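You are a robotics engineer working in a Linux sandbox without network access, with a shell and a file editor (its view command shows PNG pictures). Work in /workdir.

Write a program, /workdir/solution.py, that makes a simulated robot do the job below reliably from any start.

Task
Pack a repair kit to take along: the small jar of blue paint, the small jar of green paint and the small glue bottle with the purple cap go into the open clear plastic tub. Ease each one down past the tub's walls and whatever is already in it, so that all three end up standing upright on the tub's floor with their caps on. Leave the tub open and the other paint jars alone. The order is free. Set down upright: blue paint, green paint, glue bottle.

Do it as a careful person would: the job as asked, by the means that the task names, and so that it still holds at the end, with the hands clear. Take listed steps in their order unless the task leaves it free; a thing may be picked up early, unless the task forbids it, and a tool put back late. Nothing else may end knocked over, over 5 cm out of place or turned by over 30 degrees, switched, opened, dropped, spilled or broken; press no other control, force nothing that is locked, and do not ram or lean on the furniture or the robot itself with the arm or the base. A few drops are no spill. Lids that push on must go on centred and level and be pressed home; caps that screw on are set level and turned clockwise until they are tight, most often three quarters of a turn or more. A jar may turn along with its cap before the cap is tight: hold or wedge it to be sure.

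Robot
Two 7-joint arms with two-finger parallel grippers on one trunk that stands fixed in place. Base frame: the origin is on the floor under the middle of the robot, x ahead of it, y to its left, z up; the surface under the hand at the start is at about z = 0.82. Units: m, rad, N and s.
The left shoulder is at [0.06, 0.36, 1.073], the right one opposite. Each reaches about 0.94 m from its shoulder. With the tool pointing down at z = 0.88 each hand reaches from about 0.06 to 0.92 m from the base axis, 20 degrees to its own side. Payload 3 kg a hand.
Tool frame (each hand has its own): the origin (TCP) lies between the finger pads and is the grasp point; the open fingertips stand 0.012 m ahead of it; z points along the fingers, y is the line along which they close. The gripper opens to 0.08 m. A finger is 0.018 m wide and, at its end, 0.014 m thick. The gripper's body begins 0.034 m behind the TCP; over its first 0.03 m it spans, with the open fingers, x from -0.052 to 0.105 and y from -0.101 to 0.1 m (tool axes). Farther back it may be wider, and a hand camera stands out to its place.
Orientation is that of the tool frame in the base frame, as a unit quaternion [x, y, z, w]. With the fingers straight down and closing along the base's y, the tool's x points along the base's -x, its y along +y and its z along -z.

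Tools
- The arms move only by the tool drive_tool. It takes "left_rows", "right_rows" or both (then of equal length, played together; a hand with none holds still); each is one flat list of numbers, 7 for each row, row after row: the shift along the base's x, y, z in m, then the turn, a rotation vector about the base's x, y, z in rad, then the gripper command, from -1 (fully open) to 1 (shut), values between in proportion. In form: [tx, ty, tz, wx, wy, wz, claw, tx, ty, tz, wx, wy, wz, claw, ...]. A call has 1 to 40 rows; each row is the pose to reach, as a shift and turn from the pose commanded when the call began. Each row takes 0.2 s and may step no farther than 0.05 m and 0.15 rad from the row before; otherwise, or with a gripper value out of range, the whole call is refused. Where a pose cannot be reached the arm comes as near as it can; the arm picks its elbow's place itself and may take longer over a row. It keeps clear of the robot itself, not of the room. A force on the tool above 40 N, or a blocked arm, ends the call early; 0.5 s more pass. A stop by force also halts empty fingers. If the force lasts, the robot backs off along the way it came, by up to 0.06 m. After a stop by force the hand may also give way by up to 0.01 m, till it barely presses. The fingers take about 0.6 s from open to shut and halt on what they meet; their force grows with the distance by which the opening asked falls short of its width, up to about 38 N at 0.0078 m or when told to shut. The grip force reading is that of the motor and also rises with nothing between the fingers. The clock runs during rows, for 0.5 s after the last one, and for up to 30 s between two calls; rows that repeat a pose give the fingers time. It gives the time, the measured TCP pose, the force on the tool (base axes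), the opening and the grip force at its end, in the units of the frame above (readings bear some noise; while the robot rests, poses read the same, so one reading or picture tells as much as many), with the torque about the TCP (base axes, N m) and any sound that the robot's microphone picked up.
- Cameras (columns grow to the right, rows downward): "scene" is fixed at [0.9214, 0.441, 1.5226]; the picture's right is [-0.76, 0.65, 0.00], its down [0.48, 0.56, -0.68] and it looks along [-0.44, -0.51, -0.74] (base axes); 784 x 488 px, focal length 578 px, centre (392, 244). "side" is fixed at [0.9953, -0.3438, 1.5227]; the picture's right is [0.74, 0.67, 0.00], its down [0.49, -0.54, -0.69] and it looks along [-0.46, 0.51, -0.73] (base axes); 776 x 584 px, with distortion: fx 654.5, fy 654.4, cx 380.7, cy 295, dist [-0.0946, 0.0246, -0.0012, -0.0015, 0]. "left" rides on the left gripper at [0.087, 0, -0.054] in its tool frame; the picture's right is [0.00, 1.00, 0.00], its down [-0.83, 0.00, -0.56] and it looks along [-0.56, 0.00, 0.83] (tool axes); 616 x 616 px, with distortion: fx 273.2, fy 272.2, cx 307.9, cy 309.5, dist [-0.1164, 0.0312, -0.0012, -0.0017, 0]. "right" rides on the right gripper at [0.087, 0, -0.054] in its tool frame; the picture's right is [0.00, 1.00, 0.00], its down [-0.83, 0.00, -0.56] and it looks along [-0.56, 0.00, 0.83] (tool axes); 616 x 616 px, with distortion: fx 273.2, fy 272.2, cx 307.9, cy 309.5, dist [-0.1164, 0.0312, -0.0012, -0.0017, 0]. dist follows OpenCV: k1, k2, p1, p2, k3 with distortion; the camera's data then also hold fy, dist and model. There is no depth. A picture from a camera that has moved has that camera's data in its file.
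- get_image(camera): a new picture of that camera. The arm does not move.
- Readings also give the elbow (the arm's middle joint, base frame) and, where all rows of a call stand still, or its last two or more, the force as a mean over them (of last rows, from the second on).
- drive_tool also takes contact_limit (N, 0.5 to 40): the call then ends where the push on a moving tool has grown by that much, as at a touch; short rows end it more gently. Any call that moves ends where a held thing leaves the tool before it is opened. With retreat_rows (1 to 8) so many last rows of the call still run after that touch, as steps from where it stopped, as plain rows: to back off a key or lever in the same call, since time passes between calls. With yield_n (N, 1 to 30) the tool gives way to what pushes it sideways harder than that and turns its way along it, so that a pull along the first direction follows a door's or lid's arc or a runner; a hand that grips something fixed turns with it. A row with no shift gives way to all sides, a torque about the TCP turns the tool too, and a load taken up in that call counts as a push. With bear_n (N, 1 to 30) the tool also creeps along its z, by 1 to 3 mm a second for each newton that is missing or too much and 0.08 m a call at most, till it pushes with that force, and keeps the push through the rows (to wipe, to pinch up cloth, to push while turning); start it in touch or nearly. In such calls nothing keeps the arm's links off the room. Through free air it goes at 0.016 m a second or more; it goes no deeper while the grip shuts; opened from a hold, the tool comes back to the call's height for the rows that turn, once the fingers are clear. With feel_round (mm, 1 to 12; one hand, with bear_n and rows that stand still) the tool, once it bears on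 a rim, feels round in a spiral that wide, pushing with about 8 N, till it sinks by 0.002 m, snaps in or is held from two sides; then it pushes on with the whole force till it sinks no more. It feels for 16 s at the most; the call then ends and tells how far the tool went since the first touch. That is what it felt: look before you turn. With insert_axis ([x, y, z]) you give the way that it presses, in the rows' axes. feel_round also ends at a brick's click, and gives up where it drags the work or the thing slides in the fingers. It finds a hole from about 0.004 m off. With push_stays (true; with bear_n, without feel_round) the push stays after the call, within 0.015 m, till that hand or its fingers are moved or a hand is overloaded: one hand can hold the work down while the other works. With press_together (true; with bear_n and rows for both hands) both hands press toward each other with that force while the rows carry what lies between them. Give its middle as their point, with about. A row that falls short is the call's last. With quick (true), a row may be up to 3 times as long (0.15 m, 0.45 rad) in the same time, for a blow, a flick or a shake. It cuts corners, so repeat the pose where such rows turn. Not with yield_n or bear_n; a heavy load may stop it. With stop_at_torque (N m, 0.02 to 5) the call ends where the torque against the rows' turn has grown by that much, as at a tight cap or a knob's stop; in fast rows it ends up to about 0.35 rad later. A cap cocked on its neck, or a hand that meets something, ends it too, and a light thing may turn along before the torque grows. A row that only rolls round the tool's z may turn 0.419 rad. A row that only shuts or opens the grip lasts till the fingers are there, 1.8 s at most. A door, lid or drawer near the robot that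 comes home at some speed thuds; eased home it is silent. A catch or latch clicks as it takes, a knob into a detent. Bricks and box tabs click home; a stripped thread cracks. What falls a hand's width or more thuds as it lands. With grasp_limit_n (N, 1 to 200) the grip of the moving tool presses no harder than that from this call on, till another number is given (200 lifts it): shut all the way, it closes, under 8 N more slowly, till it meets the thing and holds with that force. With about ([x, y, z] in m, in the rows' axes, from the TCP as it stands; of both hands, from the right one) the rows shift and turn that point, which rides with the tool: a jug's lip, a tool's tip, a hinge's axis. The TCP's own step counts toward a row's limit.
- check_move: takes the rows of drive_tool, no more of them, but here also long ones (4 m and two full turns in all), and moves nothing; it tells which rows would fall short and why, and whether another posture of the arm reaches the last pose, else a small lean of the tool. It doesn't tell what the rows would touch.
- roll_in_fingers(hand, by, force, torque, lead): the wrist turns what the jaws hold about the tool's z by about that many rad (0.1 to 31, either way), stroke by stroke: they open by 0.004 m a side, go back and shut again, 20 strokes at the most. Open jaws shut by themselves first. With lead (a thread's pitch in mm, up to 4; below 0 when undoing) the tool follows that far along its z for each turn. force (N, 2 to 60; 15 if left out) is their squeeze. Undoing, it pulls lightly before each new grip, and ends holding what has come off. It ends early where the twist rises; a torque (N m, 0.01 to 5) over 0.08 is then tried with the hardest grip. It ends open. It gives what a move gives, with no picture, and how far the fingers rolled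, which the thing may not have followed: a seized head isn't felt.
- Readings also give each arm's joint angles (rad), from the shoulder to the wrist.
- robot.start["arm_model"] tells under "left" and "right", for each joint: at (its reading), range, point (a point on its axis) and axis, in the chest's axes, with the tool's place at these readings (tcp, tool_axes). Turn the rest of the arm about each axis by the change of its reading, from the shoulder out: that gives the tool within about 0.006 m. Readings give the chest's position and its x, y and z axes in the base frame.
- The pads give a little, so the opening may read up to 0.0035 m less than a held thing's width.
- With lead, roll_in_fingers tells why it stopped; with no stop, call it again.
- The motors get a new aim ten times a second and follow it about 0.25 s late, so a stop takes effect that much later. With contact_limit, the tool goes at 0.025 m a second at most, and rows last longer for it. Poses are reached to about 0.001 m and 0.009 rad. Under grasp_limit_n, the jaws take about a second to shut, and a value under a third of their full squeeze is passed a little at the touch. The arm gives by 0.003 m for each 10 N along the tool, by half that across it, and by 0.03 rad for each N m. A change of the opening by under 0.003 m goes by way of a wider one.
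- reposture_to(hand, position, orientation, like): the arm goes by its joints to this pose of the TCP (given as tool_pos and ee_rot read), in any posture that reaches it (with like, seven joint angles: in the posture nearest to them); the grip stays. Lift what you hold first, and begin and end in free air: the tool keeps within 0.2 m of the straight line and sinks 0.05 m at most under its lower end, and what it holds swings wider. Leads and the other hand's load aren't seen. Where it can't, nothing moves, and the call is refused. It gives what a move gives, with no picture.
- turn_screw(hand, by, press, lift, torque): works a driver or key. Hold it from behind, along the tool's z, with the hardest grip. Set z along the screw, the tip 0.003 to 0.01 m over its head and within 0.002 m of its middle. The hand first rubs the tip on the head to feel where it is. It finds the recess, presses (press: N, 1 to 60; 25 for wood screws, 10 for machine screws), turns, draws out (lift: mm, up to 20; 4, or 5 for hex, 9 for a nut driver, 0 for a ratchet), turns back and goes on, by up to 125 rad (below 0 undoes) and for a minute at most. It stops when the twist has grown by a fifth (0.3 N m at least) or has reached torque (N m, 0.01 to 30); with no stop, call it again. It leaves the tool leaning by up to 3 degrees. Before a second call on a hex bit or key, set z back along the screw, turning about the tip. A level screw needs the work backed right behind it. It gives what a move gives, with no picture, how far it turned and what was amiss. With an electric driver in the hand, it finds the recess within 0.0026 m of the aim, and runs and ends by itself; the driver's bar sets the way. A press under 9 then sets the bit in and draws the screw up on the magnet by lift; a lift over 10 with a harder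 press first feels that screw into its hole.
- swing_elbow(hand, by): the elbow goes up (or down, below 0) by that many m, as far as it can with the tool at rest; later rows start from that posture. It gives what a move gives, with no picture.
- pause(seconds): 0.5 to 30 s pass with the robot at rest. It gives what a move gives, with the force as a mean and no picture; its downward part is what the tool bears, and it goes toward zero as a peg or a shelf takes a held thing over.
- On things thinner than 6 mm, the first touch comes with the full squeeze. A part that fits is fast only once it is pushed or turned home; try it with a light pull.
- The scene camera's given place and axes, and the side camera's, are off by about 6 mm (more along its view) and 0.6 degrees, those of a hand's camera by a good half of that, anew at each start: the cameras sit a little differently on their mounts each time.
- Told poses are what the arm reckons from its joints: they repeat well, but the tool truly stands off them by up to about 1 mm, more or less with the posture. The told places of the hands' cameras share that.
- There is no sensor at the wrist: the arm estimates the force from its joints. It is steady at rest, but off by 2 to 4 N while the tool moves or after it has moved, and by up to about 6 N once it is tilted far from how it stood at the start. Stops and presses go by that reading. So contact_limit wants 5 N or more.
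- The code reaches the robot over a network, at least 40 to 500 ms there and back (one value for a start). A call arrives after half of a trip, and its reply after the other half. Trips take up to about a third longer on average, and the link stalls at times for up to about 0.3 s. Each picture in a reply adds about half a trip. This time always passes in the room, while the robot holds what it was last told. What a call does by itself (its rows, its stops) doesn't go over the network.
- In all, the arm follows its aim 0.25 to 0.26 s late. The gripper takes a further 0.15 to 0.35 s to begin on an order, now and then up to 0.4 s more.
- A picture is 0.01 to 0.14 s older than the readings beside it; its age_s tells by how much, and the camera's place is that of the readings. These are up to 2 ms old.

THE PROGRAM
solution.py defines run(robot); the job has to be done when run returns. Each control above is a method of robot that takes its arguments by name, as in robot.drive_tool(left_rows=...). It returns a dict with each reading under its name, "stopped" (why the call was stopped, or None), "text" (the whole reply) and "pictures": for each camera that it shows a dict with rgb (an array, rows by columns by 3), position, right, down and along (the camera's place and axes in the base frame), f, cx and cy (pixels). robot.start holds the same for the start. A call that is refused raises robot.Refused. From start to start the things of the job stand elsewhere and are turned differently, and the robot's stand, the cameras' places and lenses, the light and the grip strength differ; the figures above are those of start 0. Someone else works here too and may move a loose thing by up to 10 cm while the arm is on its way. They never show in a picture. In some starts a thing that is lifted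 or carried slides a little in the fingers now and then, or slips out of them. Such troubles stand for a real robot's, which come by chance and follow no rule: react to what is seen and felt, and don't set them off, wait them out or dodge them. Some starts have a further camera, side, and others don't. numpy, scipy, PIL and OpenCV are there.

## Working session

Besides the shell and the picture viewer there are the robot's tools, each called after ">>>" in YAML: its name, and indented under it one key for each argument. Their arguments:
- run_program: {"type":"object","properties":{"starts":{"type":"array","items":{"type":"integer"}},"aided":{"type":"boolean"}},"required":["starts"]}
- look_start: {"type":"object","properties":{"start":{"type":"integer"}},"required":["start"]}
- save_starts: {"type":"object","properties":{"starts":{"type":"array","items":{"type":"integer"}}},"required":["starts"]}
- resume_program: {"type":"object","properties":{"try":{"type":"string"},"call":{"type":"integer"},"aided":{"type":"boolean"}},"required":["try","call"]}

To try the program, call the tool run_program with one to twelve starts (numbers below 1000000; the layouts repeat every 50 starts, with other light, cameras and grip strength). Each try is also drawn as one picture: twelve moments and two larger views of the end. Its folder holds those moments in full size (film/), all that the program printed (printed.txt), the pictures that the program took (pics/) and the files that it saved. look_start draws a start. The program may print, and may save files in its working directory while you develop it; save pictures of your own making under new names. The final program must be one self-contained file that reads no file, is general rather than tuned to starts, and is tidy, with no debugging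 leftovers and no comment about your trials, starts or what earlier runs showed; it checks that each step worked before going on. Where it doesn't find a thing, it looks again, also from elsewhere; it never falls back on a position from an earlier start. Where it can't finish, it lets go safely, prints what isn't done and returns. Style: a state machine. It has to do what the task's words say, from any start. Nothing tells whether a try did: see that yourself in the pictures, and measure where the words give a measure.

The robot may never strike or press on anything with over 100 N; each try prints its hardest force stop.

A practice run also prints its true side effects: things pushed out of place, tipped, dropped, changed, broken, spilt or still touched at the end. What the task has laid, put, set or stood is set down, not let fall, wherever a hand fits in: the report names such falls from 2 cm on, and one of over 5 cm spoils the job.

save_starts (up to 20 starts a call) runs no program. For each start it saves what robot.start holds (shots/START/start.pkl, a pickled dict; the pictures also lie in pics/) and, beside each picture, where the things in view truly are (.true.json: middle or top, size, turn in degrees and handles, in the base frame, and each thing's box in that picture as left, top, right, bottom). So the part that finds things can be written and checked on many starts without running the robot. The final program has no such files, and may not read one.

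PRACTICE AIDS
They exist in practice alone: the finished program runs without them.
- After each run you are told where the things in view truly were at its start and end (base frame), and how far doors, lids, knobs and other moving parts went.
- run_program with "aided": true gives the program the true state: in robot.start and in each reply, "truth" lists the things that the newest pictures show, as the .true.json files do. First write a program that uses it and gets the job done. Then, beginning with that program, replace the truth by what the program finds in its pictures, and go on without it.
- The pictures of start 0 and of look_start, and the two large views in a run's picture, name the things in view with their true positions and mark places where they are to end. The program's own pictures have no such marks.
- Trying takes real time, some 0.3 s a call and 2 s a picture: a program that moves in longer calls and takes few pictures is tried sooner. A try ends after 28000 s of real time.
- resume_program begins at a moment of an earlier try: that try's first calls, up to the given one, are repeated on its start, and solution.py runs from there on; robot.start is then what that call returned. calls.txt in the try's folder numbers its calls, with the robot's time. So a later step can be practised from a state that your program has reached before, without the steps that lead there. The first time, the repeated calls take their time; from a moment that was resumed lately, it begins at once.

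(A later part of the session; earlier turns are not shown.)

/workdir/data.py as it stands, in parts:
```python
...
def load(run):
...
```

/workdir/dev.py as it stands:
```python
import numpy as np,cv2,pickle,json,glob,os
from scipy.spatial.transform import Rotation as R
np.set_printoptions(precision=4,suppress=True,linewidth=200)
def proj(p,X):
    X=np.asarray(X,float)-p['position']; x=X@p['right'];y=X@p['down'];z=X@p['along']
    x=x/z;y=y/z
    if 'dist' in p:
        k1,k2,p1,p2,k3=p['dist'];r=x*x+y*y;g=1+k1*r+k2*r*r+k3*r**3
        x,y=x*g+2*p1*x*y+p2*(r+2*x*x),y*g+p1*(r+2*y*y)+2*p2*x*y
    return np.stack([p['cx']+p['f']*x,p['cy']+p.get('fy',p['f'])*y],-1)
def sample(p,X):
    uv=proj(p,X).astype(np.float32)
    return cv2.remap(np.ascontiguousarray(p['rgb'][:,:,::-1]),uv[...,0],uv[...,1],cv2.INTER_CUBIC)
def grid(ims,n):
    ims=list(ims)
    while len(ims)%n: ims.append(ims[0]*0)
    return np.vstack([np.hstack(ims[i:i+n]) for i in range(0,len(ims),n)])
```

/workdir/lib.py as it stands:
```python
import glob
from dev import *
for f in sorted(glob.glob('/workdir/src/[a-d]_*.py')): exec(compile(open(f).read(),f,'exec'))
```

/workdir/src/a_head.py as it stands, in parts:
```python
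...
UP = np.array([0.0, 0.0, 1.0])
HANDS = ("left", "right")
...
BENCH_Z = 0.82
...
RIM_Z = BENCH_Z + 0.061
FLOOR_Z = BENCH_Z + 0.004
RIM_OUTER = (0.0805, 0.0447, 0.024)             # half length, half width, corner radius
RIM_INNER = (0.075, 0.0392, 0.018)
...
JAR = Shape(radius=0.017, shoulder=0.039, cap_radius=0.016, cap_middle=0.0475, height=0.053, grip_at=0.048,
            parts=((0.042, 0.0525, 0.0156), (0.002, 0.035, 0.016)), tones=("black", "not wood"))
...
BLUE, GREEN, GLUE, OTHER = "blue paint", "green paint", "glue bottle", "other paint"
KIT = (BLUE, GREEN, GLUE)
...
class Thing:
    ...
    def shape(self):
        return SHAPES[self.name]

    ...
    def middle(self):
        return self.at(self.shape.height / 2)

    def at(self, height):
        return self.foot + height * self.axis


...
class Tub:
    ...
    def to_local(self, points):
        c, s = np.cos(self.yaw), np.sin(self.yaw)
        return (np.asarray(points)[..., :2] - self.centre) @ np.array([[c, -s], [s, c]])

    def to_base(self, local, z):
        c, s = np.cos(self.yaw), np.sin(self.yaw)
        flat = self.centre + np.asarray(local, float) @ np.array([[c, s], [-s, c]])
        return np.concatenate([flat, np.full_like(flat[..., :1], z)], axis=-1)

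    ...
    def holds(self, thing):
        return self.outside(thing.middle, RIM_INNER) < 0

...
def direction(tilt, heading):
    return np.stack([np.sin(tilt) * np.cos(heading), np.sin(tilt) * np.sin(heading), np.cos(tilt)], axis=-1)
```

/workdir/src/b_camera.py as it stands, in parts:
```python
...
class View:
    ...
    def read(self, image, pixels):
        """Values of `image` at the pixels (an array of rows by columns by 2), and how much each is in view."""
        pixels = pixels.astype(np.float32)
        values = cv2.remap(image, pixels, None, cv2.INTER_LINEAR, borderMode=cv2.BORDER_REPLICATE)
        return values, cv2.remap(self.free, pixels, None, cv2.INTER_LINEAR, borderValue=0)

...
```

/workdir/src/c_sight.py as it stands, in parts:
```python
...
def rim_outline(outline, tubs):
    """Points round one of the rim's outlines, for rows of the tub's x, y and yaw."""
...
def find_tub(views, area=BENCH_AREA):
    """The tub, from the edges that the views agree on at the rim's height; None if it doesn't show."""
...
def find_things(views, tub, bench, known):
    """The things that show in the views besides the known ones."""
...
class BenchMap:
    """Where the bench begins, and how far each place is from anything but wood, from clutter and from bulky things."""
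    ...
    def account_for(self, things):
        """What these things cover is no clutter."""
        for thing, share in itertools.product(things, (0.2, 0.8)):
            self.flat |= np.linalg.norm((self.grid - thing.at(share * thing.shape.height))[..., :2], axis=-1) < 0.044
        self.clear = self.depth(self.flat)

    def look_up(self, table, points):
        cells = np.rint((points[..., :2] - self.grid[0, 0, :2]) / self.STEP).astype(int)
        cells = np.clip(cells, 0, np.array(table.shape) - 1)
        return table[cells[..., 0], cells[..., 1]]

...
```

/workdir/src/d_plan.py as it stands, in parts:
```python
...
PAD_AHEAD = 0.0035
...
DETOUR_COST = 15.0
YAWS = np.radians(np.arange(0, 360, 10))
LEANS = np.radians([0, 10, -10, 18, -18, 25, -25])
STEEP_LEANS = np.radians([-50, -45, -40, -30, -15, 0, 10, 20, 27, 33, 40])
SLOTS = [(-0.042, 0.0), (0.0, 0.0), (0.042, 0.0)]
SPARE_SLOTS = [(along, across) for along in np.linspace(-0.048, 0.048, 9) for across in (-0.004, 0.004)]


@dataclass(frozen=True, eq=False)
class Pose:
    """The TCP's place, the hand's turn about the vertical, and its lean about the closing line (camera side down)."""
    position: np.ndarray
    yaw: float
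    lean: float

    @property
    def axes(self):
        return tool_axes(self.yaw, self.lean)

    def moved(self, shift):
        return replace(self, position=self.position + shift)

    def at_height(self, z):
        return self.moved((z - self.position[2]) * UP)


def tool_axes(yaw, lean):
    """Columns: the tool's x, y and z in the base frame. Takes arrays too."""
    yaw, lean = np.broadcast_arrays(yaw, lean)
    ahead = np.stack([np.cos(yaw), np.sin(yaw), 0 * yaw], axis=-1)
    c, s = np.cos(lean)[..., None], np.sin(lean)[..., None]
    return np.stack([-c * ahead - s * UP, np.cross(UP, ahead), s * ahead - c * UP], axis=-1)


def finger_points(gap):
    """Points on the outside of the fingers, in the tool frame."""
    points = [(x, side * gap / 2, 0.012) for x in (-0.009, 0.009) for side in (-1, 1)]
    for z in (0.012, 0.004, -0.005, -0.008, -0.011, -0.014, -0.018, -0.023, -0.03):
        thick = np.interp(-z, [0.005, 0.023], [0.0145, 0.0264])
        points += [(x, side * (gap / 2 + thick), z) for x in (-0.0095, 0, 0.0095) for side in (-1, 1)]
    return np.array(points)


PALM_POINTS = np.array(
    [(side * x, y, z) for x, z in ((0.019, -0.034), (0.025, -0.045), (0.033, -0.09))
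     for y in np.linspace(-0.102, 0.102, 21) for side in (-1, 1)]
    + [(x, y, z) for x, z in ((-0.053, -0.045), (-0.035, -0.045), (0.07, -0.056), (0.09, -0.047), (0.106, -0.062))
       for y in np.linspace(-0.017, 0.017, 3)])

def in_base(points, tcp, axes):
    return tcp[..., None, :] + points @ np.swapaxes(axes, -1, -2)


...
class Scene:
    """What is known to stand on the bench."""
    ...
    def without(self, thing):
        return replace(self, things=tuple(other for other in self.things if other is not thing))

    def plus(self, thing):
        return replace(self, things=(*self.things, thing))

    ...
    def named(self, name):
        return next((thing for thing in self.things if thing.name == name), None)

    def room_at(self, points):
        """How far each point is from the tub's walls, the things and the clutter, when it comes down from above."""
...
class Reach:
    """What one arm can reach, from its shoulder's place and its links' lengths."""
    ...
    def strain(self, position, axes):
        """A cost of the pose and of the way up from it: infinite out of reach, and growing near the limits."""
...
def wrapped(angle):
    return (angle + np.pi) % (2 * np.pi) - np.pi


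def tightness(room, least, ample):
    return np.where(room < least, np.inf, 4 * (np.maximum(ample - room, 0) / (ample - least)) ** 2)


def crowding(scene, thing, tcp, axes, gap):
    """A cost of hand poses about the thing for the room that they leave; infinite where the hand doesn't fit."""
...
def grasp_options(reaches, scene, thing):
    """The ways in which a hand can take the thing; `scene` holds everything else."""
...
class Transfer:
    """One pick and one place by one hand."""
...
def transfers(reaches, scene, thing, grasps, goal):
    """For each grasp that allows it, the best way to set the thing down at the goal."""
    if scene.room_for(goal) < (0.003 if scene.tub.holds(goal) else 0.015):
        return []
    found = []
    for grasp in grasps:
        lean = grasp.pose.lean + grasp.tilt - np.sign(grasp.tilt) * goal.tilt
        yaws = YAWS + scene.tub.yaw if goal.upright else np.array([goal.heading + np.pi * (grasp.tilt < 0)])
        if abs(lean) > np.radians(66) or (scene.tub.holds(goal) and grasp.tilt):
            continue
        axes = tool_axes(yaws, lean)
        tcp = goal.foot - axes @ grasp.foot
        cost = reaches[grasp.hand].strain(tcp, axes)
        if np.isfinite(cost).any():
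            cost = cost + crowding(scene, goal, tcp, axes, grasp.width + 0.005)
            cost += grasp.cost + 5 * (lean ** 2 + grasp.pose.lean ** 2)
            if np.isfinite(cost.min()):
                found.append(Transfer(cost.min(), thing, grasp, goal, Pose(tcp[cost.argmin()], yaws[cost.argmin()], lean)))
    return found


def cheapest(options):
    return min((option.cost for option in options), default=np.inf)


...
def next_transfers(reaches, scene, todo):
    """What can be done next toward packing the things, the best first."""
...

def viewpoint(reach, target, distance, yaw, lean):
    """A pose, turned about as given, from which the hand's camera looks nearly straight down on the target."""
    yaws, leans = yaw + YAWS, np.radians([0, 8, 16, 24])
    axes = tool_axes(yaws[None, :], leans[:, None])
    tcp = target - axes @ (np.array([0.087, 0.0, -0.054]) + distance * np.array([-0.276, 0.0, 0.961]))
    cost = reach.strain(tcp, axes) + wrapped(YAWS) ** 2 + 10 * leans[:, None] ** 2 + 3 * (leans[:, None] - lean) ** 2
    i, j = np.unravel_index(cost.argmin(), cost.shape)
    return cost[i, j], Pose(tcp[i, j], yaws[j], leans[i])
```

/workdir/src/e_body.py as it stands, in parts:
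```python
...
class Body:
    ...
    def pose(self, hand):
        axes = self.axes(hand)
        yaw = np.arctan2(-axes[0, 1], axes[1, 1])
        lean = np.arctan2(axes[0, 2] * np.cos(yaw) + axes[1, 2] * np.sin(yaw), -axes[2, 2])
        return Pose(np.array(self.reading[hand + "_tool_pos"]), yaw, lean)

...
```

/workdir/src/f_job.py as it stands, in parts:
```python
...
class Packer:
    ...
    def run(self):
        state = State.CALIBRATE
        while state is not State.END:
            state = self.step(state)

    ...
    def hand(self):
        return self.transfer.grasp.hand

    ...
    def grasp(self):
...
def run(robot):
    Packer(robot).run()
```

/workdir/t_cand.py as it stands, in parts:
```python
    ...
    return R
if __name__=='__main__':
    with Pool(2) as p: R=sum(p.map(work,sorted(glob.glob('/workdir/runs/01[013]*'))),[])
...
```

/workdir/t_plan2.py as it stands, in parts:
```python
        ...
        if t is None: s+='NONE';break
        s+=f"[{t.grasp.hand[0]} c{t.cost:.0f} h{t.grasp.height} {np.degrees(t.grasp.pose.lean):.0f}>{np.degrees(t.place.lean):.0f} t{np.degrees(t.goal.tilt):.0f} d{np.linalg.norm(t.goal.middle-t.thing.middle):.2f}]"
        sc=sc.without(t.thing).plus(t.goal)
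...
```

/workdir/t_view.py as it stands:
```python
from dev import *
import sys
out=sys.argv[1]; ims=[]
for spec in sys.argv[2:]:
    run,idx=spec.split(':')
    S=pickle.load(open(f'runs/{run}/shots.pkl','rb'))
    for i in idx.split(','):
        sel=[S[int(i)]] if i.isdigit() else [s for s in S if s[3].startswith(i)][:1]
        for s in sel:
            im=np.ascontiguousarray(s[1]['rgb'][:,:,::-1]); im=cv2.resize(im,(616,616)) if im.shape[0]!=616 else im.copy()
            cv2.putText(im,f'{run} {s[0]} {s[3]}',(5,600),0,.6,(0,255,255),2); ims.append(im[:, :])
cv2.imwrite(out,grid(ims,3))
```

```bash
cd /workdir && grep -hE '!slid.*gap 0.0 |left the tool' runs/01[134]_start*/log.txt | grep -v sabot | cut -c1-170 | head -50; grep -B1 -A4 -h 'left the tool' runs/01[13]_start*/log.txt | grep 'SEARCH > ' | cut -c1-200
```

```text
68.7    stop stopped in row 8 (right hand): the held thing left the tool; the comma [0.7509, -0.0802, 0.9563] [-0.7, -0.1, -0.3] 0.0
46.0    !slid blue paint [-47. 125. 120.] was [-0.  0. 27.] tilt 90 gap 0.0 tcp [0.7842, 0.1079, 0.9562] t 48.3
46.0    stop stopped in row 8 (left hand): the held thing left the tool; the comman [0.7842, 0.1079, 0.9562] [0.4, -0.1, 1.4] 0.0
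100.2    stop stopped in row 8 (right hand): the held thing left the tool; the comma [0.7004, -0.0793, 0.9564] [-0.8, -0.4, -0.7] 0.0
297.6    stop stopped in row 8 (left hand): the held thing left the tool; the comman [0.5941, -0.1489, 0.9469] [-1.3, 1.0, -0.5] 0.0
47.0    stop stopped in row 8 (left hand): the held thing left the tool; the comman [0.8004, 0.2493, 0.9542] [0.1, 0.9, -0.7] 0.0
41.8    !slid blue paint [ 87.   8. 119.] was [ 0. -0. 27.] tilt 90 gap 0.0 tcp [0.7186, 0.081, 0.9558] t 44.2
41.8    stop stopped in row 8 (left hand): the held thing left the tool; the comman [0.7186, 0.081, 0.9558] [1.0, -1.0, 0.1] 0.0
40.7    stop stopped in row 8 (left hand): the held thing left the tool; the comman [0.7011, 0.2996, 0.9523] [-1.8, -0.6, 0.2] 0.0
69.2    !slid blue paint [178. 144.  89.] was [ 6.  0. 26.] tilt 90 gap 0.0 tcp [0.7292, 0.0766, 0.9559] t 73.0
105.6    stop stopped in row 8 (left hand): the held thing left the tool; the comman [0.7244, 0.3163, 0.9283] [-1.0, 1.7, -1.1] 0.0
234.2    !slid green paint [ -0.   1. 106.] was [ 1. -0. 26.] tilt 0 gap 0.0 tcp [0.6876, 0.0734, 0.9552] t 238.2
263.3    stop stopped in row 8 (left hand): the held thing left the tool; the comman [0.6893, 0.0754, 0.9562] [-0.9, 0.3, -1.1] 0.0
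41.9    !slid blue paint [ -3. -36. 114.] was [ 1.  0. 27.] tilt 90 gap 0.0 tcp [0.6998, 0.1107, 0.9553] t 44.4
41.9    stop stopped in row 7 (left hand): the held thing left the tool; the comman [0.6998, 0.1107, 0.9553] [0.4, 0.3, 0.2] 0.0
69.8    !slid green paint [ 84.  16. 102.] was [ 4.  1. 26.] tilt 90 gap 0.0 tcp [0.7169, 0.1475, 0.956] t 75.0
77.8    stop stopped in row 8 (right hand): the held thing left the tool; the comma [0.7001, -0.1802, 0.9568] [1.3, 1.1, -0.6] 0.0
171.3    !slid green paint [  0.  -0. 107.] was [ 1. -0. 27.] tilt 0 gap 0.0 tcp [0.7489, -0.0185, 0.9557] t 175.0
226.9    stop stopped in row 9 (right hand): the held thing left the tool; the comma [0.6612, -0.2798, 0.9892] [0.6, -0.1, 0.0] 0.0
289.7    !slid glue bottle [-14.  11. 132.] was [ 1.  0. 27.] tilt 54 gap 0.0 tcp [0.6754, -0.0607, 0.9907] t 295.2
45.1    !slid blue paint [ 18.   0. 105.] was [ 4. -0. 26.] tilt 0 gap 0.0 tcp [0.8195, 0.1194, 0.956] t 49.2
114.1    !slid green paint [ 18.  -1. 105.] was [ 4.  0. 26.] tilt 0 gap 0.0 tcp [0.7406, 0.093, 0.9557] t 118.7
48.2    !slid blue paint [ 95.  80. 104.] was [ 4.  0. 27.] tilt 90 gap 0.0 tcp [0.7634, 0.0117, 0.9557] t 52.2
116.0    !slid blue paint [48. 17. 42.] was [ 5.  0. 25.] tilt 0 gap 0.0 tcp [0.7627, 0.012, 0.9558] t 119.3
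105.0    !slid glue bottle [ 61. -93. 157.] was [ 0.  0. 28.] tilt 90 gap 0.0 tcp [0.6628, 0.0405, 0.9904] t 109.3
44.9    !slid blue paint [ 33.   1. 101.] was [ 6. -0. 26.] tilt 0 gap 0.0 tcp [0.7958, -0.0059, 0.9552] t 49.5
104.9    stop stopped in row 8 (right hand): the held thing left the tool; the comma [0.7999, -0.1303, 0.9461] [-0.9, 0.6, -0.3] 0.0
137.3    !slid green paint [ 28.   3. 103.] was [ 5.  0. 26.] tilt 0 gap 0.0 tcp [0.7659, -0.0331, 0.9556] t 141.0
42.6    !slid blue paint [ -3.   5. 107.] was [ 1.  0. 27.] tilt 0 gap 0.0 tcp [0.7515, 0.0459, 0.9563] t 46.9
152.7    !slid green paint [ -1.  -0. 106.] was [-1. -0. 26.] tilt 0 gap 0.0 tcp [0.7148, 0.0296, 0.9553] t 156.8
77.4 SEARCH > INSPECT #19 cpu1.1 tub[0.651 0.101]97 glu[ 0.711 -0.181] blu[0.645 0.143] oth[0.71  0.399] gre[ 0.779 -0.151]t90h-69
55.9 SEARCH > INSPECT #16 cpu1.2 tub[0.745 0.116]155 gre[ 0.799 -0.132] glu[ 0.759 -0.231] oth[0.759 0.349] blu[0.88 0.2 ]t90h9
109.6 SEARCH > INSPECT #24 cpu1.7 tub[0.729 0.077]5 glu[ 0.659 -0.179] blu[0.729 0.077] oth[0.659 0.4  ] gre[ 0.679 -0.   ]t90h100
307.5 SEARCH > INSPECT #56 cpu1.1 tub[0.728 0.077]4 glu[ 0.659 -0.179] blu[0.729 0.077] gre[ 0.588 -0.151] oth[0.659 0.4  ]
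57.2 SEARCH > INSPECT #16 cpu1.5 tub[0.781 0.014]120 gre[ 0.8   -0.129] glu[ 0.761 -0.229] oth[0.76  0.349] blu[0.815 0.301]t90h69 oth[0.636 0.594]t90h-128
50.4 SEARCH > INSPECT #16 cpu1.4 tub[0.719 0.07 ]70 gre[ 0.699 -0.131] glu[ 0.659 -0.231] oth[0.66  0.349] blu[0.639 0.117]t90h-145
```

```bash
cd /workdir && python3 - <<'E'
import re
s=open('src/d_plan.py').read()
s=s.replace("""    points = [(x, side * gap / 2, 0.012) for x in (-0.009, 0.009) for side in (-1, 1)]
""","""    points = [(x, side * (gap / 2 + thick), 0.012) for x in (-0.009, 0, 0.009) for thick in (0, 0.007) for side in (-1, 1)]
""")
open('src/d_plan.py','w').write(s)
E
cat > t_scene.py <<'E'
# cache of first scenes: scenes.pkl {start: (tub, things, benchdict)}
from t_cand import *
def one(run):
    V,M=load(run); g=[v for v in V if v.tag=='CALIBRATE']; tub=find_tub(g); B=BenchMap(g,tub,None); th=find_things(g,tub,B,[]); B.account_for(th)
    return int(run.split('start')[1]),(tub.centre,tub.yaw,[(t.name,t.foot,t.axis) for t in th],B.__dict__)
if __name__=='__main__':
    with Pool(2) as p: D=dict(p.map(one,sorted(glob.glob('/workdir/runs/01[0134]*'))))
    pickle.dump(D,open('scenes.pkl','wb')); print(sorted(D))
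E
python3 t_scene.py
cat > t_land.py <<'E'
# usage: t_land.py seed mode n ; mode lift|carry|moved : how many landing places can be solved
from lib import *
import time,sys
from multiprocessing import Pool
D=pickle.load(open('scenes.pkl','rb'))
def get_scene(k):
    c,y,th,b=D[k];B=BenchMap.__new__(BenchMap);B.__dict__=dict(b)
    st=pickle.load(open('shots/%d/start.pkl'%k,'rb'))
    return Scene(Tub(c,y),tuple(Thing(*t) for t in th),B),{h:Reach(h,st) for h in HANDS}
def trial(a):
    seed,mode=a; rng=np.random.default_rng(seed); key=sorted(D)[rng.integers(len(D))]; sc,reaches=get_scene(key)
    n=rng.integers(3); k=KIT[n]
    for j in range(n): sc=sc.without(sc.named(KIT[j])).plus(Thing(KIT[j],sc.tub.to_base(SLOTS[(1,2)[j]],FLOOR_Z),UP))
    old=sc.named(k); rest=sc.without(old)
    while True:
        p=old.foot+np.r_[rng.normal(0,.05,2),0]
        if mode=='carry': p[:2]=old.foot[:2]+(sc.tub.centre-old.foot[:2])*rng.uniform(.2,1)+rng.normal(0,.07,2)
        ax=direction(np.pi/2,rng.uniform(0,2*np.pi)); th=Thing(k,p+old.shape.radius*UP-old.shape.height/2*ax,ax)
        if mode=='moved':
            p=old.foot+np.r_[rng.uniform(-.1,.1,2),0]; th=Thing(k,p,UP)
            if np.linalg.norm(p-old.foot)>.1: continue
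        pts=np.array([th.at(h) for h in np.linspace(0.005,th.shape.height-.005,4)]);pts[:,2]=.83
        if rest.room_at(pts).min()>th.shape.radius-.004 and not sc.tub.holds(th) and p[0]>sc.bench.front+.01: break
    sc=rest.plus(th); s=f'{seed} L{key} {k[:5]} {th.middle.round(2)} {np.degrees(th.heading):.0f} loc{sc.tub.to_local(th.middle).round(2)} rel{np.degrees(wrapped(th.heading-sc.tub.yaw)):.0f}: '; t0=time.time(); ok=False
    for step in range(5):
        t=next(next_transfers(reaches,sc,[sc.named(k)]),None)
        if t is None:
            notub=replace(sc,tub=Tub(np.array([2.,2.]),0.)).without(sc.named(k))
            notub=replace(notub,things=tuple(x for x in notub.things if not sc.tub.holds(x)))
            alone=replace(notub,things=())
            s+=f'NONE grasps {len(grasp_options(reaches,sc.without(sc.named(k)),sc.named(k)))} notub {len(grasp_options(reaches,notub,sc.named(k)))} alone {len(grasp_options(reaches,alone,sc.named(k)))}';break
        s+=f"[{t.grasp.hand[0]} c{t.cost:.0f} h{t.grasp.height} {np.degrees(t.grasp.pose.lean):.0f}>{np.degrees(t.place.lean):.0f} t{np.degrees(t.goal.tilt):.0f} d{np.linalg.norm(t.goal.middle-t.thing.middle):.2f}]"
        sc=sc.without(t.thing).plus(t.goal)
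        if sc.tub.holds(t.goal): ok=True;break
    return ok,step,s+f' {time.time()-t0:.0f}s'
if __name__=='__main__':
    with Pool(2) as p: R=p.map(trial,[(int(sys.argv[1])+i,sys.argv[2]) for i in range(int(sys.argv[3]))])
    for ok,n,s in R:
        if not ok: print(s)
    print(sys.argv[2],'solved',sum(r[0] for r in R),'of',len(R),'steps',np.bincount([r[1] for r in R if r[0]]))
E
nproc; time python3 t_land.py 0 lift 80
```

```text
[0, 1, 2, 3, 4, 5, 6, 7, 8, 9, 10, 11, 12, 13, 14, 15, 16, 17, 18, 19, 20, 21, 22, 23, 24, 25, 26, 27, 28, 29]
2
0 L25 green [ 0.69 -0.15  0.84] 6 loc[-0.07 -0.08] rel-26: NONE grasps 0 notub 42 alone 42 0s
19 L17 green [ 0.8  -0.06  0.84] 22 loc[ 0.04 -0.08] rel12: NONE grasps 0 notub 19 alone 19 0s
22 L23 green [ 0.69 -0.2   0.84] -125 loc[-0.32  0.04] rel150: NONE grasps 0 notub 0 alone 17 0s
34 L1 blue  [0.74 0.38 0.84] -126 loc[-0.01 -0.28] rel60: NONE grasps 0 notub 0 alone 36 0s
54 L9 blue  [0.79 0.31 0.84] -152 loc[ 0.05 -0.2 ] rel54: NONE grasps 0 notub 0 alone 26 0s
59 L23 green [ 0.83 -0.03  0.84] 136 loc[-0.15 -0.09] rel50: NONE grasps 0 notub 8 alone 8 0s
68 L14 green [ 0.84 -0.09  0.84] -135 loc[-0.16 -0.05] rel97: NONE grasps 0 notub 7 alone 7 0s
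lift solved 73 of 80 steps [ 0 43 30]
real	1m19.451s
user	2m28.185s
sys	0m3.090s
```

```bash
cd /workdir && python3 t_land.py 100 carry 60; python3 t_land.py 200 moved 80
```

```text
101 L9 glue  [0.73 0.03 0.83] -47 loc[-0.02  0.09] rel159: NONE grasps 0 notub 34 alone 34 0s
115 L18 glue  [ 0.79 -0.13  0.83] 165 loc[-0.13  0.06] rel45: NONE grasps 0 notub 24 alone 24 0s
127 L15 blue  [0.81 0.24 0.84] -18 loc[0.1  0.04] rel-20: NONE grasps 0 notub 10 alone 10 0s
131 L13 green [0.89 0.01 0.84] -39 loc[-0.09 -0.12] rel-131: NONE grasps 0 notub 0 alone 0 0s
132 L25 blue  [ 0.79 -0.11  0.84] -166 loc[ 0.03 -0.1 ] rel162: NONE grasps 0 notub 27 alone 27 0s
133 L15 glue  [0.83 0.12 0.83] -64 loc[ 0.11 -0.08] rel-66: NONE grasps 0 notub 7 alone 7 0s
135 L14 green [ 0.9  -0.07  0.84] -33 loc[-0.17 -0.11] rel-161: NONE grasps 0 notub 0 alone 0 0s
136 L29 blue  [0.86 0.11 0.84] -20 loc[0.13 0.04] rel-65: NONE grasps 0 notub 7 alone 7 0s
138 L19 green [0.67 0.11 0.84] -126 loc[-0.06  0.08] rel-150: NONE grasps 0 notub 47 alone 47 0s
139 L13 green [0.86 0.05 0.84] 48 loc[-0.05 -0.09] rel-44: NONE grasps 0 notub 0 alone 0 0s
149 L9 blue  [0.81 0.2  0.84] -17 loc[-0.02 -0.11] rel-171: NONE grasps 0 notub 9 alone 9 0s
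155 L3 blue  [ 0.81 -0.03  0.84] 76 loc[-0.16 -0.13] rel-23: NONE grasps 5 notub 5 alone 7 0s
carry solved 48 of 60 steps [ 0 26 22]
moved solved 80 of 80 steps [80]
```

```bash
cd /workdir && python3 t_view.py /tmp/a.png 014_start2:38,48 014_start25:49 014_start29:34 014_start7:16 014_start27:41
```

```text
(no output)
```

View /tmp/a.png

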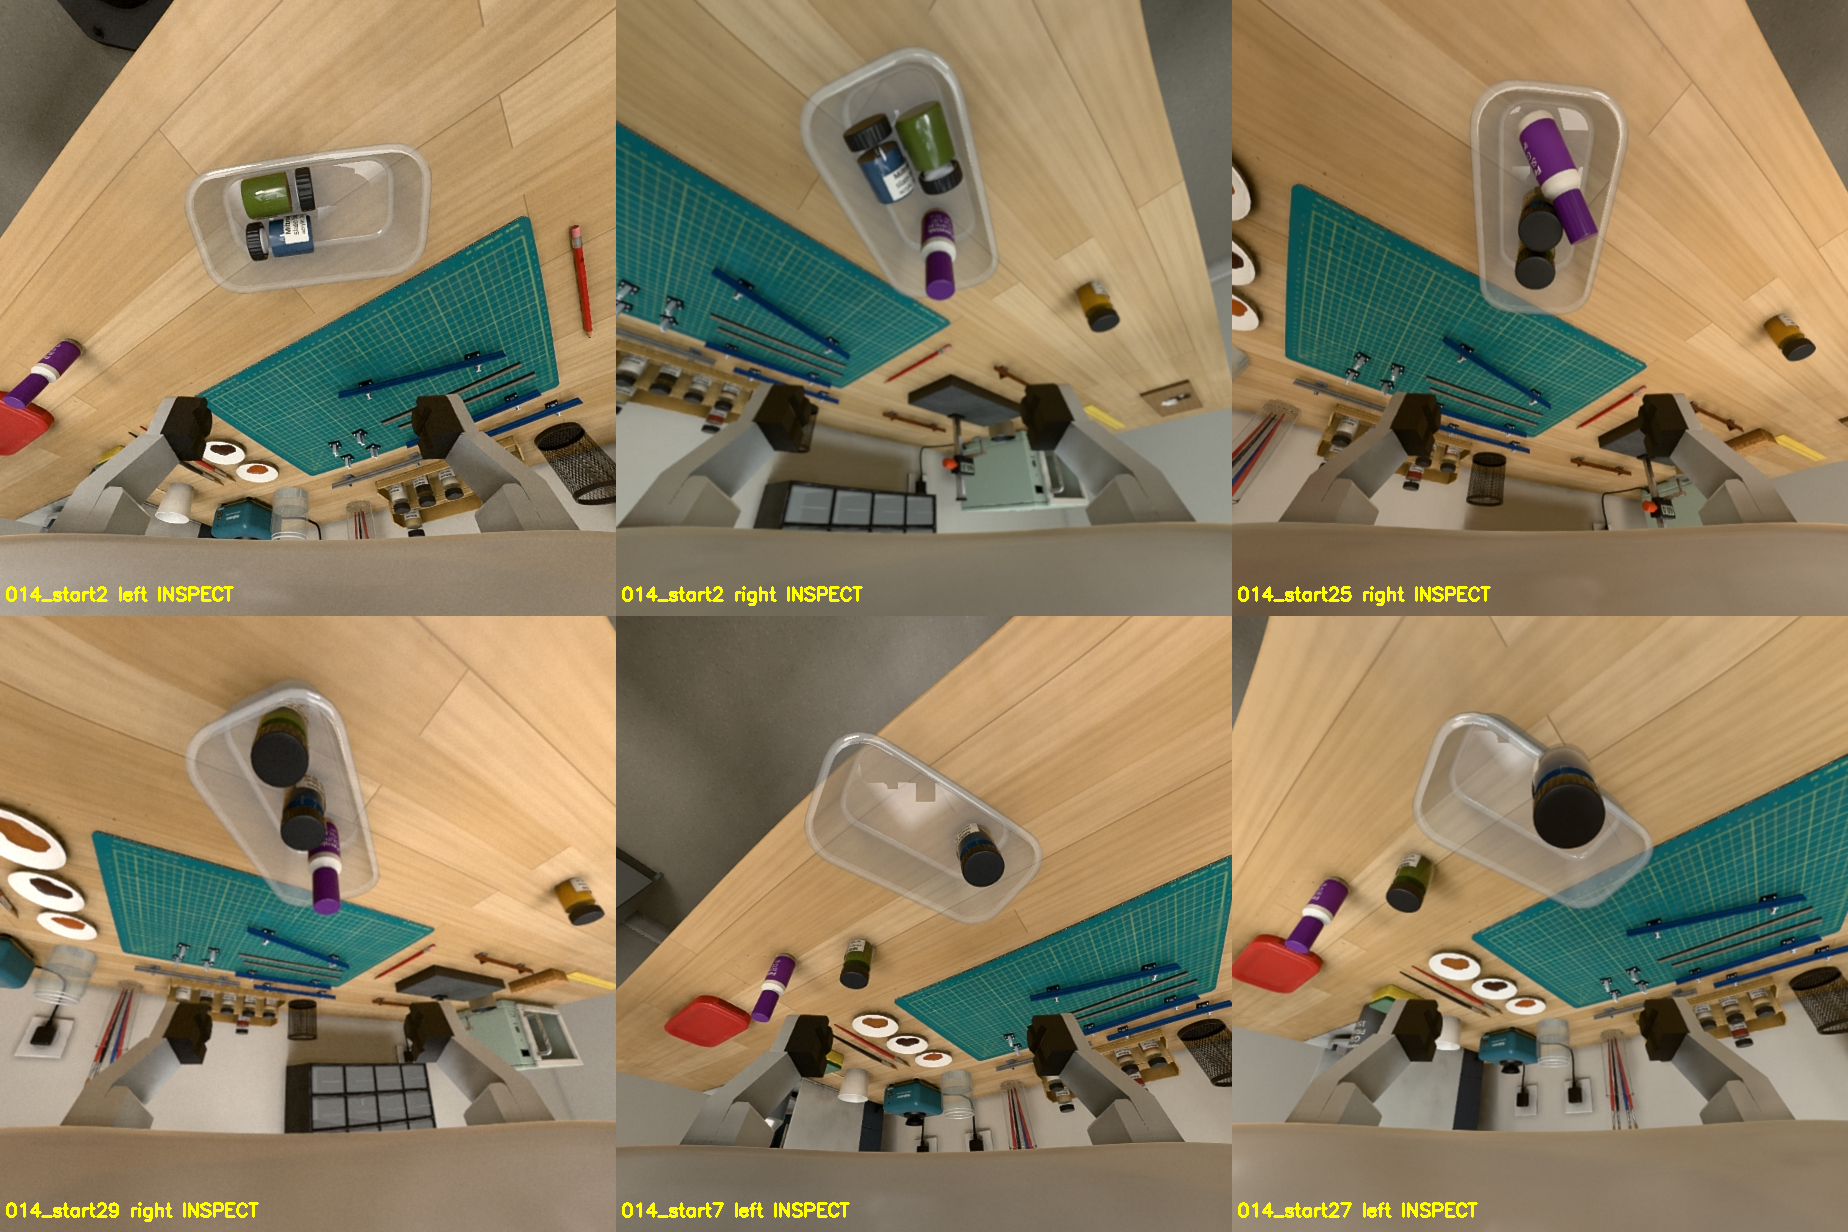

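```bash
cd /workdir && cp -r src old/src_v3 && python3 - <<'E'
s=open('src/d_plan.py').read()
a=s.index('@dataclass(frozen=True, eq=False)\nclass Grasp:'); b=s.index('@dataclass(frozen=True, eq=False)\nclass Transfer:')
s=s[:a]+'''@dataclass(frozen=True, eq=False)
class Grasp:
    """One way to hold a thing."""
    cost: float
    hand: str
    pose: Pose
    height: float       # of the pads' middle along the thing
    width: float        # of the thing between the pads
    opening: float      # of the fingers on their way round it
    foot: np.ndarray    # of the thing, in the tool frame
    axis: np.ndarray    # of the thing, in the tool frame

    def resembles(self, other):
        return (self.hand == other.hand and np.linalg.norm(self.pose.position - other.pose.position) < 0.005
                and np.abs(self.pose.axes - other.pose.axes).max() < 0.1)

    def turns_for(self, goal, free_yaws):
        """The hand's yaws and leans that give the thing the goal's direction."""
        x, y, z = self.axis
        if abs(y) > 0.5:
            return [] if goal.upright else [(np.array([goal.heading - y * np.pi / 2]), lean) for lean in LEANS[:3]]
        upright_lean = np.arctan2(-x, -z)
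        if goal.upright:
            return [(free_yaws, upright_lean)]
        backward = upright_lean < 0
        return [(np.array([goal.heading + np.pi * backward]), upright_lean + goal.tilt * (1 if backward else -1))]


def holds_on(thing):
    """Where the pads can go: height along the thing, its width there, rise over its axis, cost and the hand's yaws."""
    shape = thing.shape
    cap, body = (shape.grip_at, 2 * shape.cap_radius), (0.022, 2 * shape.radius)
    if thing.upright:
        return [(*cap, 0.0, 0.0, None)]
    holds = [(*cap, 0.002, 0.0, 0), (*cap, 0.006, 3.0, 0), (*body, 0.002, 2.0, 0), (*body, 0.006, 4.0, 0),
             (*body, 0.026 - shape.radius, 9.0, 0)]
    if shape is JAR and thing.tilt > 1.4:
        holds += [(shape.height / 2, shape.height, rise, 5.0 + 300 * rise, np.pi / 2) for rise in (0.003, 0.01, 0.014)]
    return [(*hold, np.array([thing.heading + turn + flip])) for *hold, turn in holds for flip in (0, np.pi)]


def grasp_options(reaches, scene, thing):
    """The ways in which a hand can take the thing; `scene` holds everything else."""
    leans, options = LEANS if thing.upright else STEEP_LEANS, []
    for (height, width, rise, penalty, yaws), spare in itertools.product(holds_on(thing), (0.02, 0.006)):
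        yaws = YAWS + scene.tub.yaw if yaws is None else yaws
        axes = tool_axes(yaws[None, :], leans[:, None])
        tcp = thing.at(height) + rise * UP - PAD_AHEAD * axes[..., 2]
        room_cost = crowding(scene, thing, tcp, axes, width + spare) + penalty + (1.5 if spare < 0.01 else 0.0)
        for hand, reach in reaches.items():
            cost = room_cost + reach.strain(tcp, axes)
            options += [Grasp(cost[i, j], hand, Pose(tcp[i, j], yaws[j], leans[i]), height, width, width + spare,
                              (thing.foot - tcp[i, j]) @ axes[i, j], thing.axis @ axes[i, j])
                        for i, j in enumerate(cost.argmin(axis=1)) if np.isfinite(cost[i, j])]
    best = {}
    for grasp in sorted(options, key=lambda option: option.cost):
        best.setdefault((grasp.hand, grasp.pose.lean, grasp.height, *np.round(grasp.axis, 1)), grasp)
    return list(best.values())


def later_grasps(shape):
    """The holds that a thing will allow once it has been stood up within reach."""
    return [Grasp(DETOUR_COST, hand, Pose(np.zeros(3), 0.0, lean), shape.grip_at, 2 * shape.cap_radius, 0.0,
                  PAD_AHEAD * UP - shape.grip_at * UP @ tool_axes(0.0, lean), UP @ tool_axes(0.0, lean))
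            for hand in HANDS for lean in LEANS]


'''+s[b:]
a=s.index("    found = []\n    for grasp in grasps:\n        lean ="); b=s.index("def cheapest")
s=s[:a]+'''    found = []
    for grasp in grasps:
        for yaws, lean in grasp.turns_for(goal, YAWS + scene.tub.yaw):
            if abs(lean) > np.radians(66) or (scene.tub.holds(goal) and not thing.upright):
                continue
            axes = tool_axes(yaws, lean)
            tcp = goal.foot - axes @ grasp.foot
            cost = reaches[grasp.hand].strain(tcp, axes)
            if np.isfinite(cost).any():
                cost = cost + crowding(scene, goal, tcp, axes, grasp.width + 0.005)
                cost, k = cost + grasp.cost + 5 * (lean ** 2 + grasp.pose.lean ** 2), cost.argmin()
                if np.isfinite(cost[k]):
                    found.append(Transfer(cost[k], thing, grasp, goal, Pose(tcp[k], yaws[k], lean)))
    return found


'''+s[b:]
open('src/d_plan.py','w').write(s)
E
grep -n "grasp.tilt\|\.tilt" src/d_plan.py src/f_job.py
```

```text
src/d_plan.py:199:        return [(np.array([goal.heading + np.pi * backward]), upright_lean + goal.tilt * (1 if backward else -1))]
src/d_plan.py:210:    if shape is JAR and thing.tilt > 1.4:
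src/f_job.py:141:        axis = direction(grasp.tilt + grasp.pose.lean - pose.lean, pose.yaw)
src/f_job.py:152:        if grasp.tilt:
```

```bash
cd /workdir && python3 - <<'E'
s=open('src/f_job.py').read()
s=s.replace("""        axis = direction(grasp.tilt + grasp.pose.lean - pose.lean, pose.yaw)
        return Thing(self.transfer.thing.name, pose.position + pose.axes @ grasp.foot, axis)
""","""        return Thing(self.transfer.thing.name, pose.position + pose.axes @ grasp.foot, pose.axes @ grasp.axis)
""").replace("        if grasp.tilt:\n","        if not transfer.thing.upright:\n")
open('src/f_job.py','w').write(s)
E
time python3 t_land.py 0 lift 80; python3 t_land.py 100 carry 60
```

```text
19 L17 green [ 0.8  -0.06  0.84] 22 loc[ 0.04 -0.08] rel12: NONE grasps 0 notub 24 alone 24 0s
lift solved 79 of 80 steps [ 0 46 33]
101 L9 glue  [0.73 0.03 0.83] -47 loc[-0.02  0.09] rel159: NONE grasps 0 notub 36 alone 36 0s
131 L13 green [0.89 0.01 0.84] -39 loc[-0.09 -0.12] rel-131: NONE grasps 0 notub 0 alone 0 0s
135 L14 green [ 0.9  -0.07  0.84] -33 loc[-0.17 -0.11] rel-161: NONE grasps 0 notub 0 alone 0 0s
136 L29 blue  [0.86 0.11 0.84] -20 loc[0.13 0.04] rel-65: NONE grasps 0 notub 8 alone 8 0s
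139 L13 green [0.86 0.05 0.84] 48 loc[-0.05 -0.09] rel-44: NONE grasps 0 notub 3 alone 3 0s
carry solved 55 of 60 steps [ 0 27 28]
real	1m46.245s
user	3m16.157s
sys	0m3.639s
```

```bash
cd /workdir
python3 - <<'E'
s=open('src/d_plan.py').read()
s=s.replace("""    holds = [(*cap, 0.002, 0.0, 0), (*cap, 0.006, 3.0, 0), (*body, 0.002, 2.0, 0), (*body, 0.006, 4.0, 0),
             (*body, 0.026 - shape.radius, 9.0, 0)]
""","""    holds = [(*cap, 0.002, 0.0, 0), (*cap, 0.006, 3.0, 0), (*body, 0.002, 2.0, 0), (*body, 0.006, 4.0, 0)]
    holds += [(height, 2 * shape.radius, 0.026 - shape.radius, 9.0, 0) for height in (0.012, shape.shoulder - 0.01)]
""")
s=s.replace('''def viewpoint(''','''@dataclass(frozen=True, eq=False)
class Tipping:
    """How one hand takes the tub by its wall, lets its contents slide onto the bench, and lifts it off them."""
    cost: float
    hand: str
    pick: Pose
    route: tuple


def run_outs(scene, count):
    """Places for the tub's lip, with headings, beyond which the bench is free and within reach; the freest first."""
    lips, found = scene.bench.grid[::4, ::4].reshape(-1, 3), []
    for heading in np.radians([60, 90, 120, 240, 270, 300]):
        lane = lips[:, None] + np.linspace(0.0, 0.15, 6)[:, None] * direction(np.pi / 2, heading)
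        room = np.min([scene.room_at(lane + 0.01 * UP), scene.bench.look_up(scene.bench.openness, lane) + 0.03,
                       lane[..., 0] - scene.bench.front - 0.02, 0.84 - lane[..., 0], 0.5 - np.abs(lane[..., 1])], axis=(0, 2))
        cost = tightness(room, 0.03, 0.1) + 3 * np.linalg.norm(lips[:, :2] - scene.tub.centre, axis=-1)
        found += [(cost[k], lips[k], heading) for k in np.argsort(cost)[:count] if np.isfinite(cost[k])]
    return found


def tub_picks(reaches, scene):
    """Grips on a long wall near one end of the tub, with the fingers leaning toward the other end."""
    tub = scene.tub
    for end, side, lean in itertools.product((-1, 1), (-1, 1), np.radians([-62, -55, -48, 48])):
        tcp = tub.to_base([0.05 * end, 0.041 * side], RIM_Z - 0.007)
        pick = Pose(tcp, tub.yaw + np.pi * (end * lean > 0), lean)
        hand_points = in_base(np.r_[finger_points(TUB_OPENING), PALM_POINTS], tcp, pick.axes)
        if scene.room_at(hand_points).min() > 0.002 and hand_points[:, 2].min() > BENCH_Z + 0.006:
            for hand, reach in reaches.items():
                yield reach.strain(tcp, pick.axes), hand, pick, tub.to_base([-end * RIM_OUTER[0], 0.0], RIM_Z)


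def tippings(reaches, scene):
    """Ways to empty the tub onto the bench, the best first."""
    rim = rim_outline(RIM_OUTER, [np.r_[scene.tub.centre, scene.tub.yaw]])[0]
    foot = rim_outline(RIM_INNER, [np.r_[scene.tub.centre, scene.tub.yaw]])[0] + (BENCH_Z - RIM_Z) * UP
    rest = Scene(Tub(np.zeros(2), 0.0), tuple(thing for thing in scene.things if not scene.tub.holds(thing)), scene.bench)
    lanes, found = run_outs(scene, 4), []
    for pick_cost, hand, pick, lip in tub_picks(reaches, scene):
        shell, lip = ((points - pick.position) @ pick.axes for points in (np.r_[rim, foot], lip))
        for cost, spot, heading in lanes if np.isfinite(pick_cost) else ():
            route = []
            for tip, back, height in TIPPING_STAGES:
                pose = Pose(spot, heading + np.pi * (pick.lean < 0), pick.lean - np.sign(pick.lean) * np.radians(tip))
                pose = pose.moved(-pose.axes @ lip - back * direction(np.pi / 2, heading))
                pose = pose.at_height(BENCH_Z + height - (shell @ pose.axes.T)[:, 2].min())
                room = rest.room_at(in_base(np.r_[shell, PALM_POINTS], pose.position, pose.axes)).min()
                cost = cost + (reaches[hand].strain(pose.position, pose.axes) + tightness(room, 0.005, 0.03)) / 4
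                route.append(pose)
            if np.isfinite(cost):
                found.append(Tipping(pick_cost + cost + 3 * route[-1].lean ** 2, hand, pick, tuple(route)))
    return sorted(found, key=lambda tipping: tipping.cost)


def viewpoint(''')
s=s.replace('''SPARE_SLOTS =''','''TUB_OPENING = 0.02
TUB_LIFT = 0.1
# The tub's tip in degrees, how far its lip is drawn back, and its height over the bench.
TIPPING_STAGES = ((0, 0.0, TUB_LIFT), (45, 0.0, 0.06), (75, 0.0, 0.006), (90, 0.0, 0.006), (110, 0.0, 0.006),
                  (130, 0.0, 0.006), (130, 0.04, 0.008), (130, 0.08, 0.06), (90, 0.08, TUB_LIFT), (0, 0.08, TUB_LIFT))
SPARE_SLOTS =''')
s=s.replace("3 * route[-1].lean ** 2","5 * max(pose.lean ** 2 for pose in route)")
open('src/d_plan.py','w').write(s)
E
cat > t_tip.py <<'E'
from t_land import *
for key in sorted(D):
    sc,reaches=get_scene(key); k=BLUE
    sc=sc.without(sc.named(k)).plus(Thing(k,sc.tub.to_base([0.01,0],FLOOR_Z+.017),direction(np.pi/2,sc.tub.yaw)))
    t0=time.time(); P=[p for p in tub_picks(reaches,sc) if np.isfinite(p[0])]; T=tippings(reaches,sc)
    s=f'{key} tub{sc.tub.centre.round(2)} {np.degrees(sc.tub.yaw):.0f} picks {len(P)} lanes {len(run_outs(sc,4))} n {len(T)} {time.time()-t0:.1f}s'
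    if T: t=T[0]; s+=f' c{t.cost:.1f} {t.hand} pick{np.degrees([t.pick.yaw,t.pick.lean]).round()} end{t.route[5].position.round(2)}{np.degrees([t.route[5].yaw,t.route[5].lean]).round()}'
    print(s)
E
python3 t_tip.py
```

```text
0 tub[0.67 0.1 ] 101 picks 3 lanes 24 n 1 0.4s c17.5 left pick[281. -48.] end[0.68 0.34 0.93][240.  82.]
1 tub[0.7 0.1] 175 picks 0 lanes 24 n 0 0.1s
2 tub[0.7  0.11] 63 picks 4 lanes 24 n 2 0.5s c15.2 left pick[243. -48.] end[0.69 0.22 0.93][240.  82.]
3 tub[0.65 0.1 ] 99 picks 3 lanes 24 n 0 0.4s
4 tub[ 0.63 -0.01] 84 picks 3 lanes 24 n 4 0.4s c14.1 left pick[264. -48.] end[0.7  0.22 0.93][240.  82.]
5 tub[0.7  0.02] 51 picks 4 lanes 24 n 2 0.5s c14.7 left pick[231. -48.] end[0.66 0.24 0.93][240.  82.]
6 tub[0.79 0.17] 93 picks 1 lanes 24 n 0 0.2s
7 tub[0.71 0.03] 27 picks 8 lanes 24 n 3 0.9s c16.1 left pick[207. -48.] end[0.7  0.22 0.93][240.  82.]
8 tub[0.65 0.09] 36 picks 7 lanes 24 n 0 0.8s
9 tub[0.75 0.12] 154 picks 0 lanes 24 n 0 0.1s
10 tub[0.78 0.11] -1 picks 8 lanes 24 n 0 0.9s
11 tub[0.77 0.13] 12 picks 8 lanes 23 n 0 0.8s
12 tub[0.73 0.07] 85 picks 3 lanes 24 n 2 0.5s c16.9 left pick[265. -48.] end[0.62 0.2  0.93][240.  82.]
13 tub[0.77 0.1 ] 93 picks 1 lanes 24 n 0 0.2s
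14 tub[ 0.7 -0. ] 128 picks 2 lanes 24 n 0 0.3s
15 tub[0.72 0.2 ] 2 picks 8 lanes 24 n 0 0.9s
16 tub[0.73 0.08] 4 picks 8 lanes 24 n 4 0.9s c14.0 left pick[ 4. 48.] end[0.62 0.22 0.93][300. -82.]
17 tub[0.74 0.01] 10 picks 8 lanes 24 n 11 0.9s c13.3 left pick[10. 48.] end[0.64 0.19 0.93][270. -82.]
18 tub[0.78 0.01] 120 picks 0 lanes 24 n 0 0.1s
19 tub[0.76 0.06] 24 picks 8 lanes 24 n 0 0.9s
20 tub[0.7  0.01] 84 picks 2 lanes 24 n 0 0.3s
21 tub[ 0.71 -0.02] 173 picks 0 lanes 24 n 0 0.1s
22 tub[0.72 0.07] 70 picks 3 lanes 24 n 1 0.4s c15.3 left pick[250. -48.] end[0.62 0.24 0.93][240.  82.]
23 tub[0.75 0.12] 85 picks 3 lanes 24 n 1 0.4s c17.1 left pick[265. -48.] end[0.66 0.26 0.93][240.  82.]
24 tub[0.65 0.16] 18 picks 8 lanes 24 n 0 0.9s
25 tub[ 0.71 -0.04] 32 picks 6 lanes 24 n 5 0.7s c14.0 left pick[212. -48.] end[0.68 0.16 0.93][240.  82.]
26 tub[0.78 0.11] 18 picks 8 lanes 24 n 0 0.9s
27 tub[0.76 0.01] 22 picks 8 lanes 24 n 4 0.9s c14.7 left pick[202. -48.] end[0.68 0.18 0.93][240.  82.]
28 tub[0.69 0.07] 33 picks 7 lanes 24 n 1 0.8s c15.5 left pick[213. -48.] end[0.66 0.24 0.93][240.  82.]
29 tub[ 0.8  -0.01] 45 picks 4 lanes 24 n 4 0.5s c15.3 left pick[225. -48.] end[0.7  0.12 0.93][240.  82.]
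```

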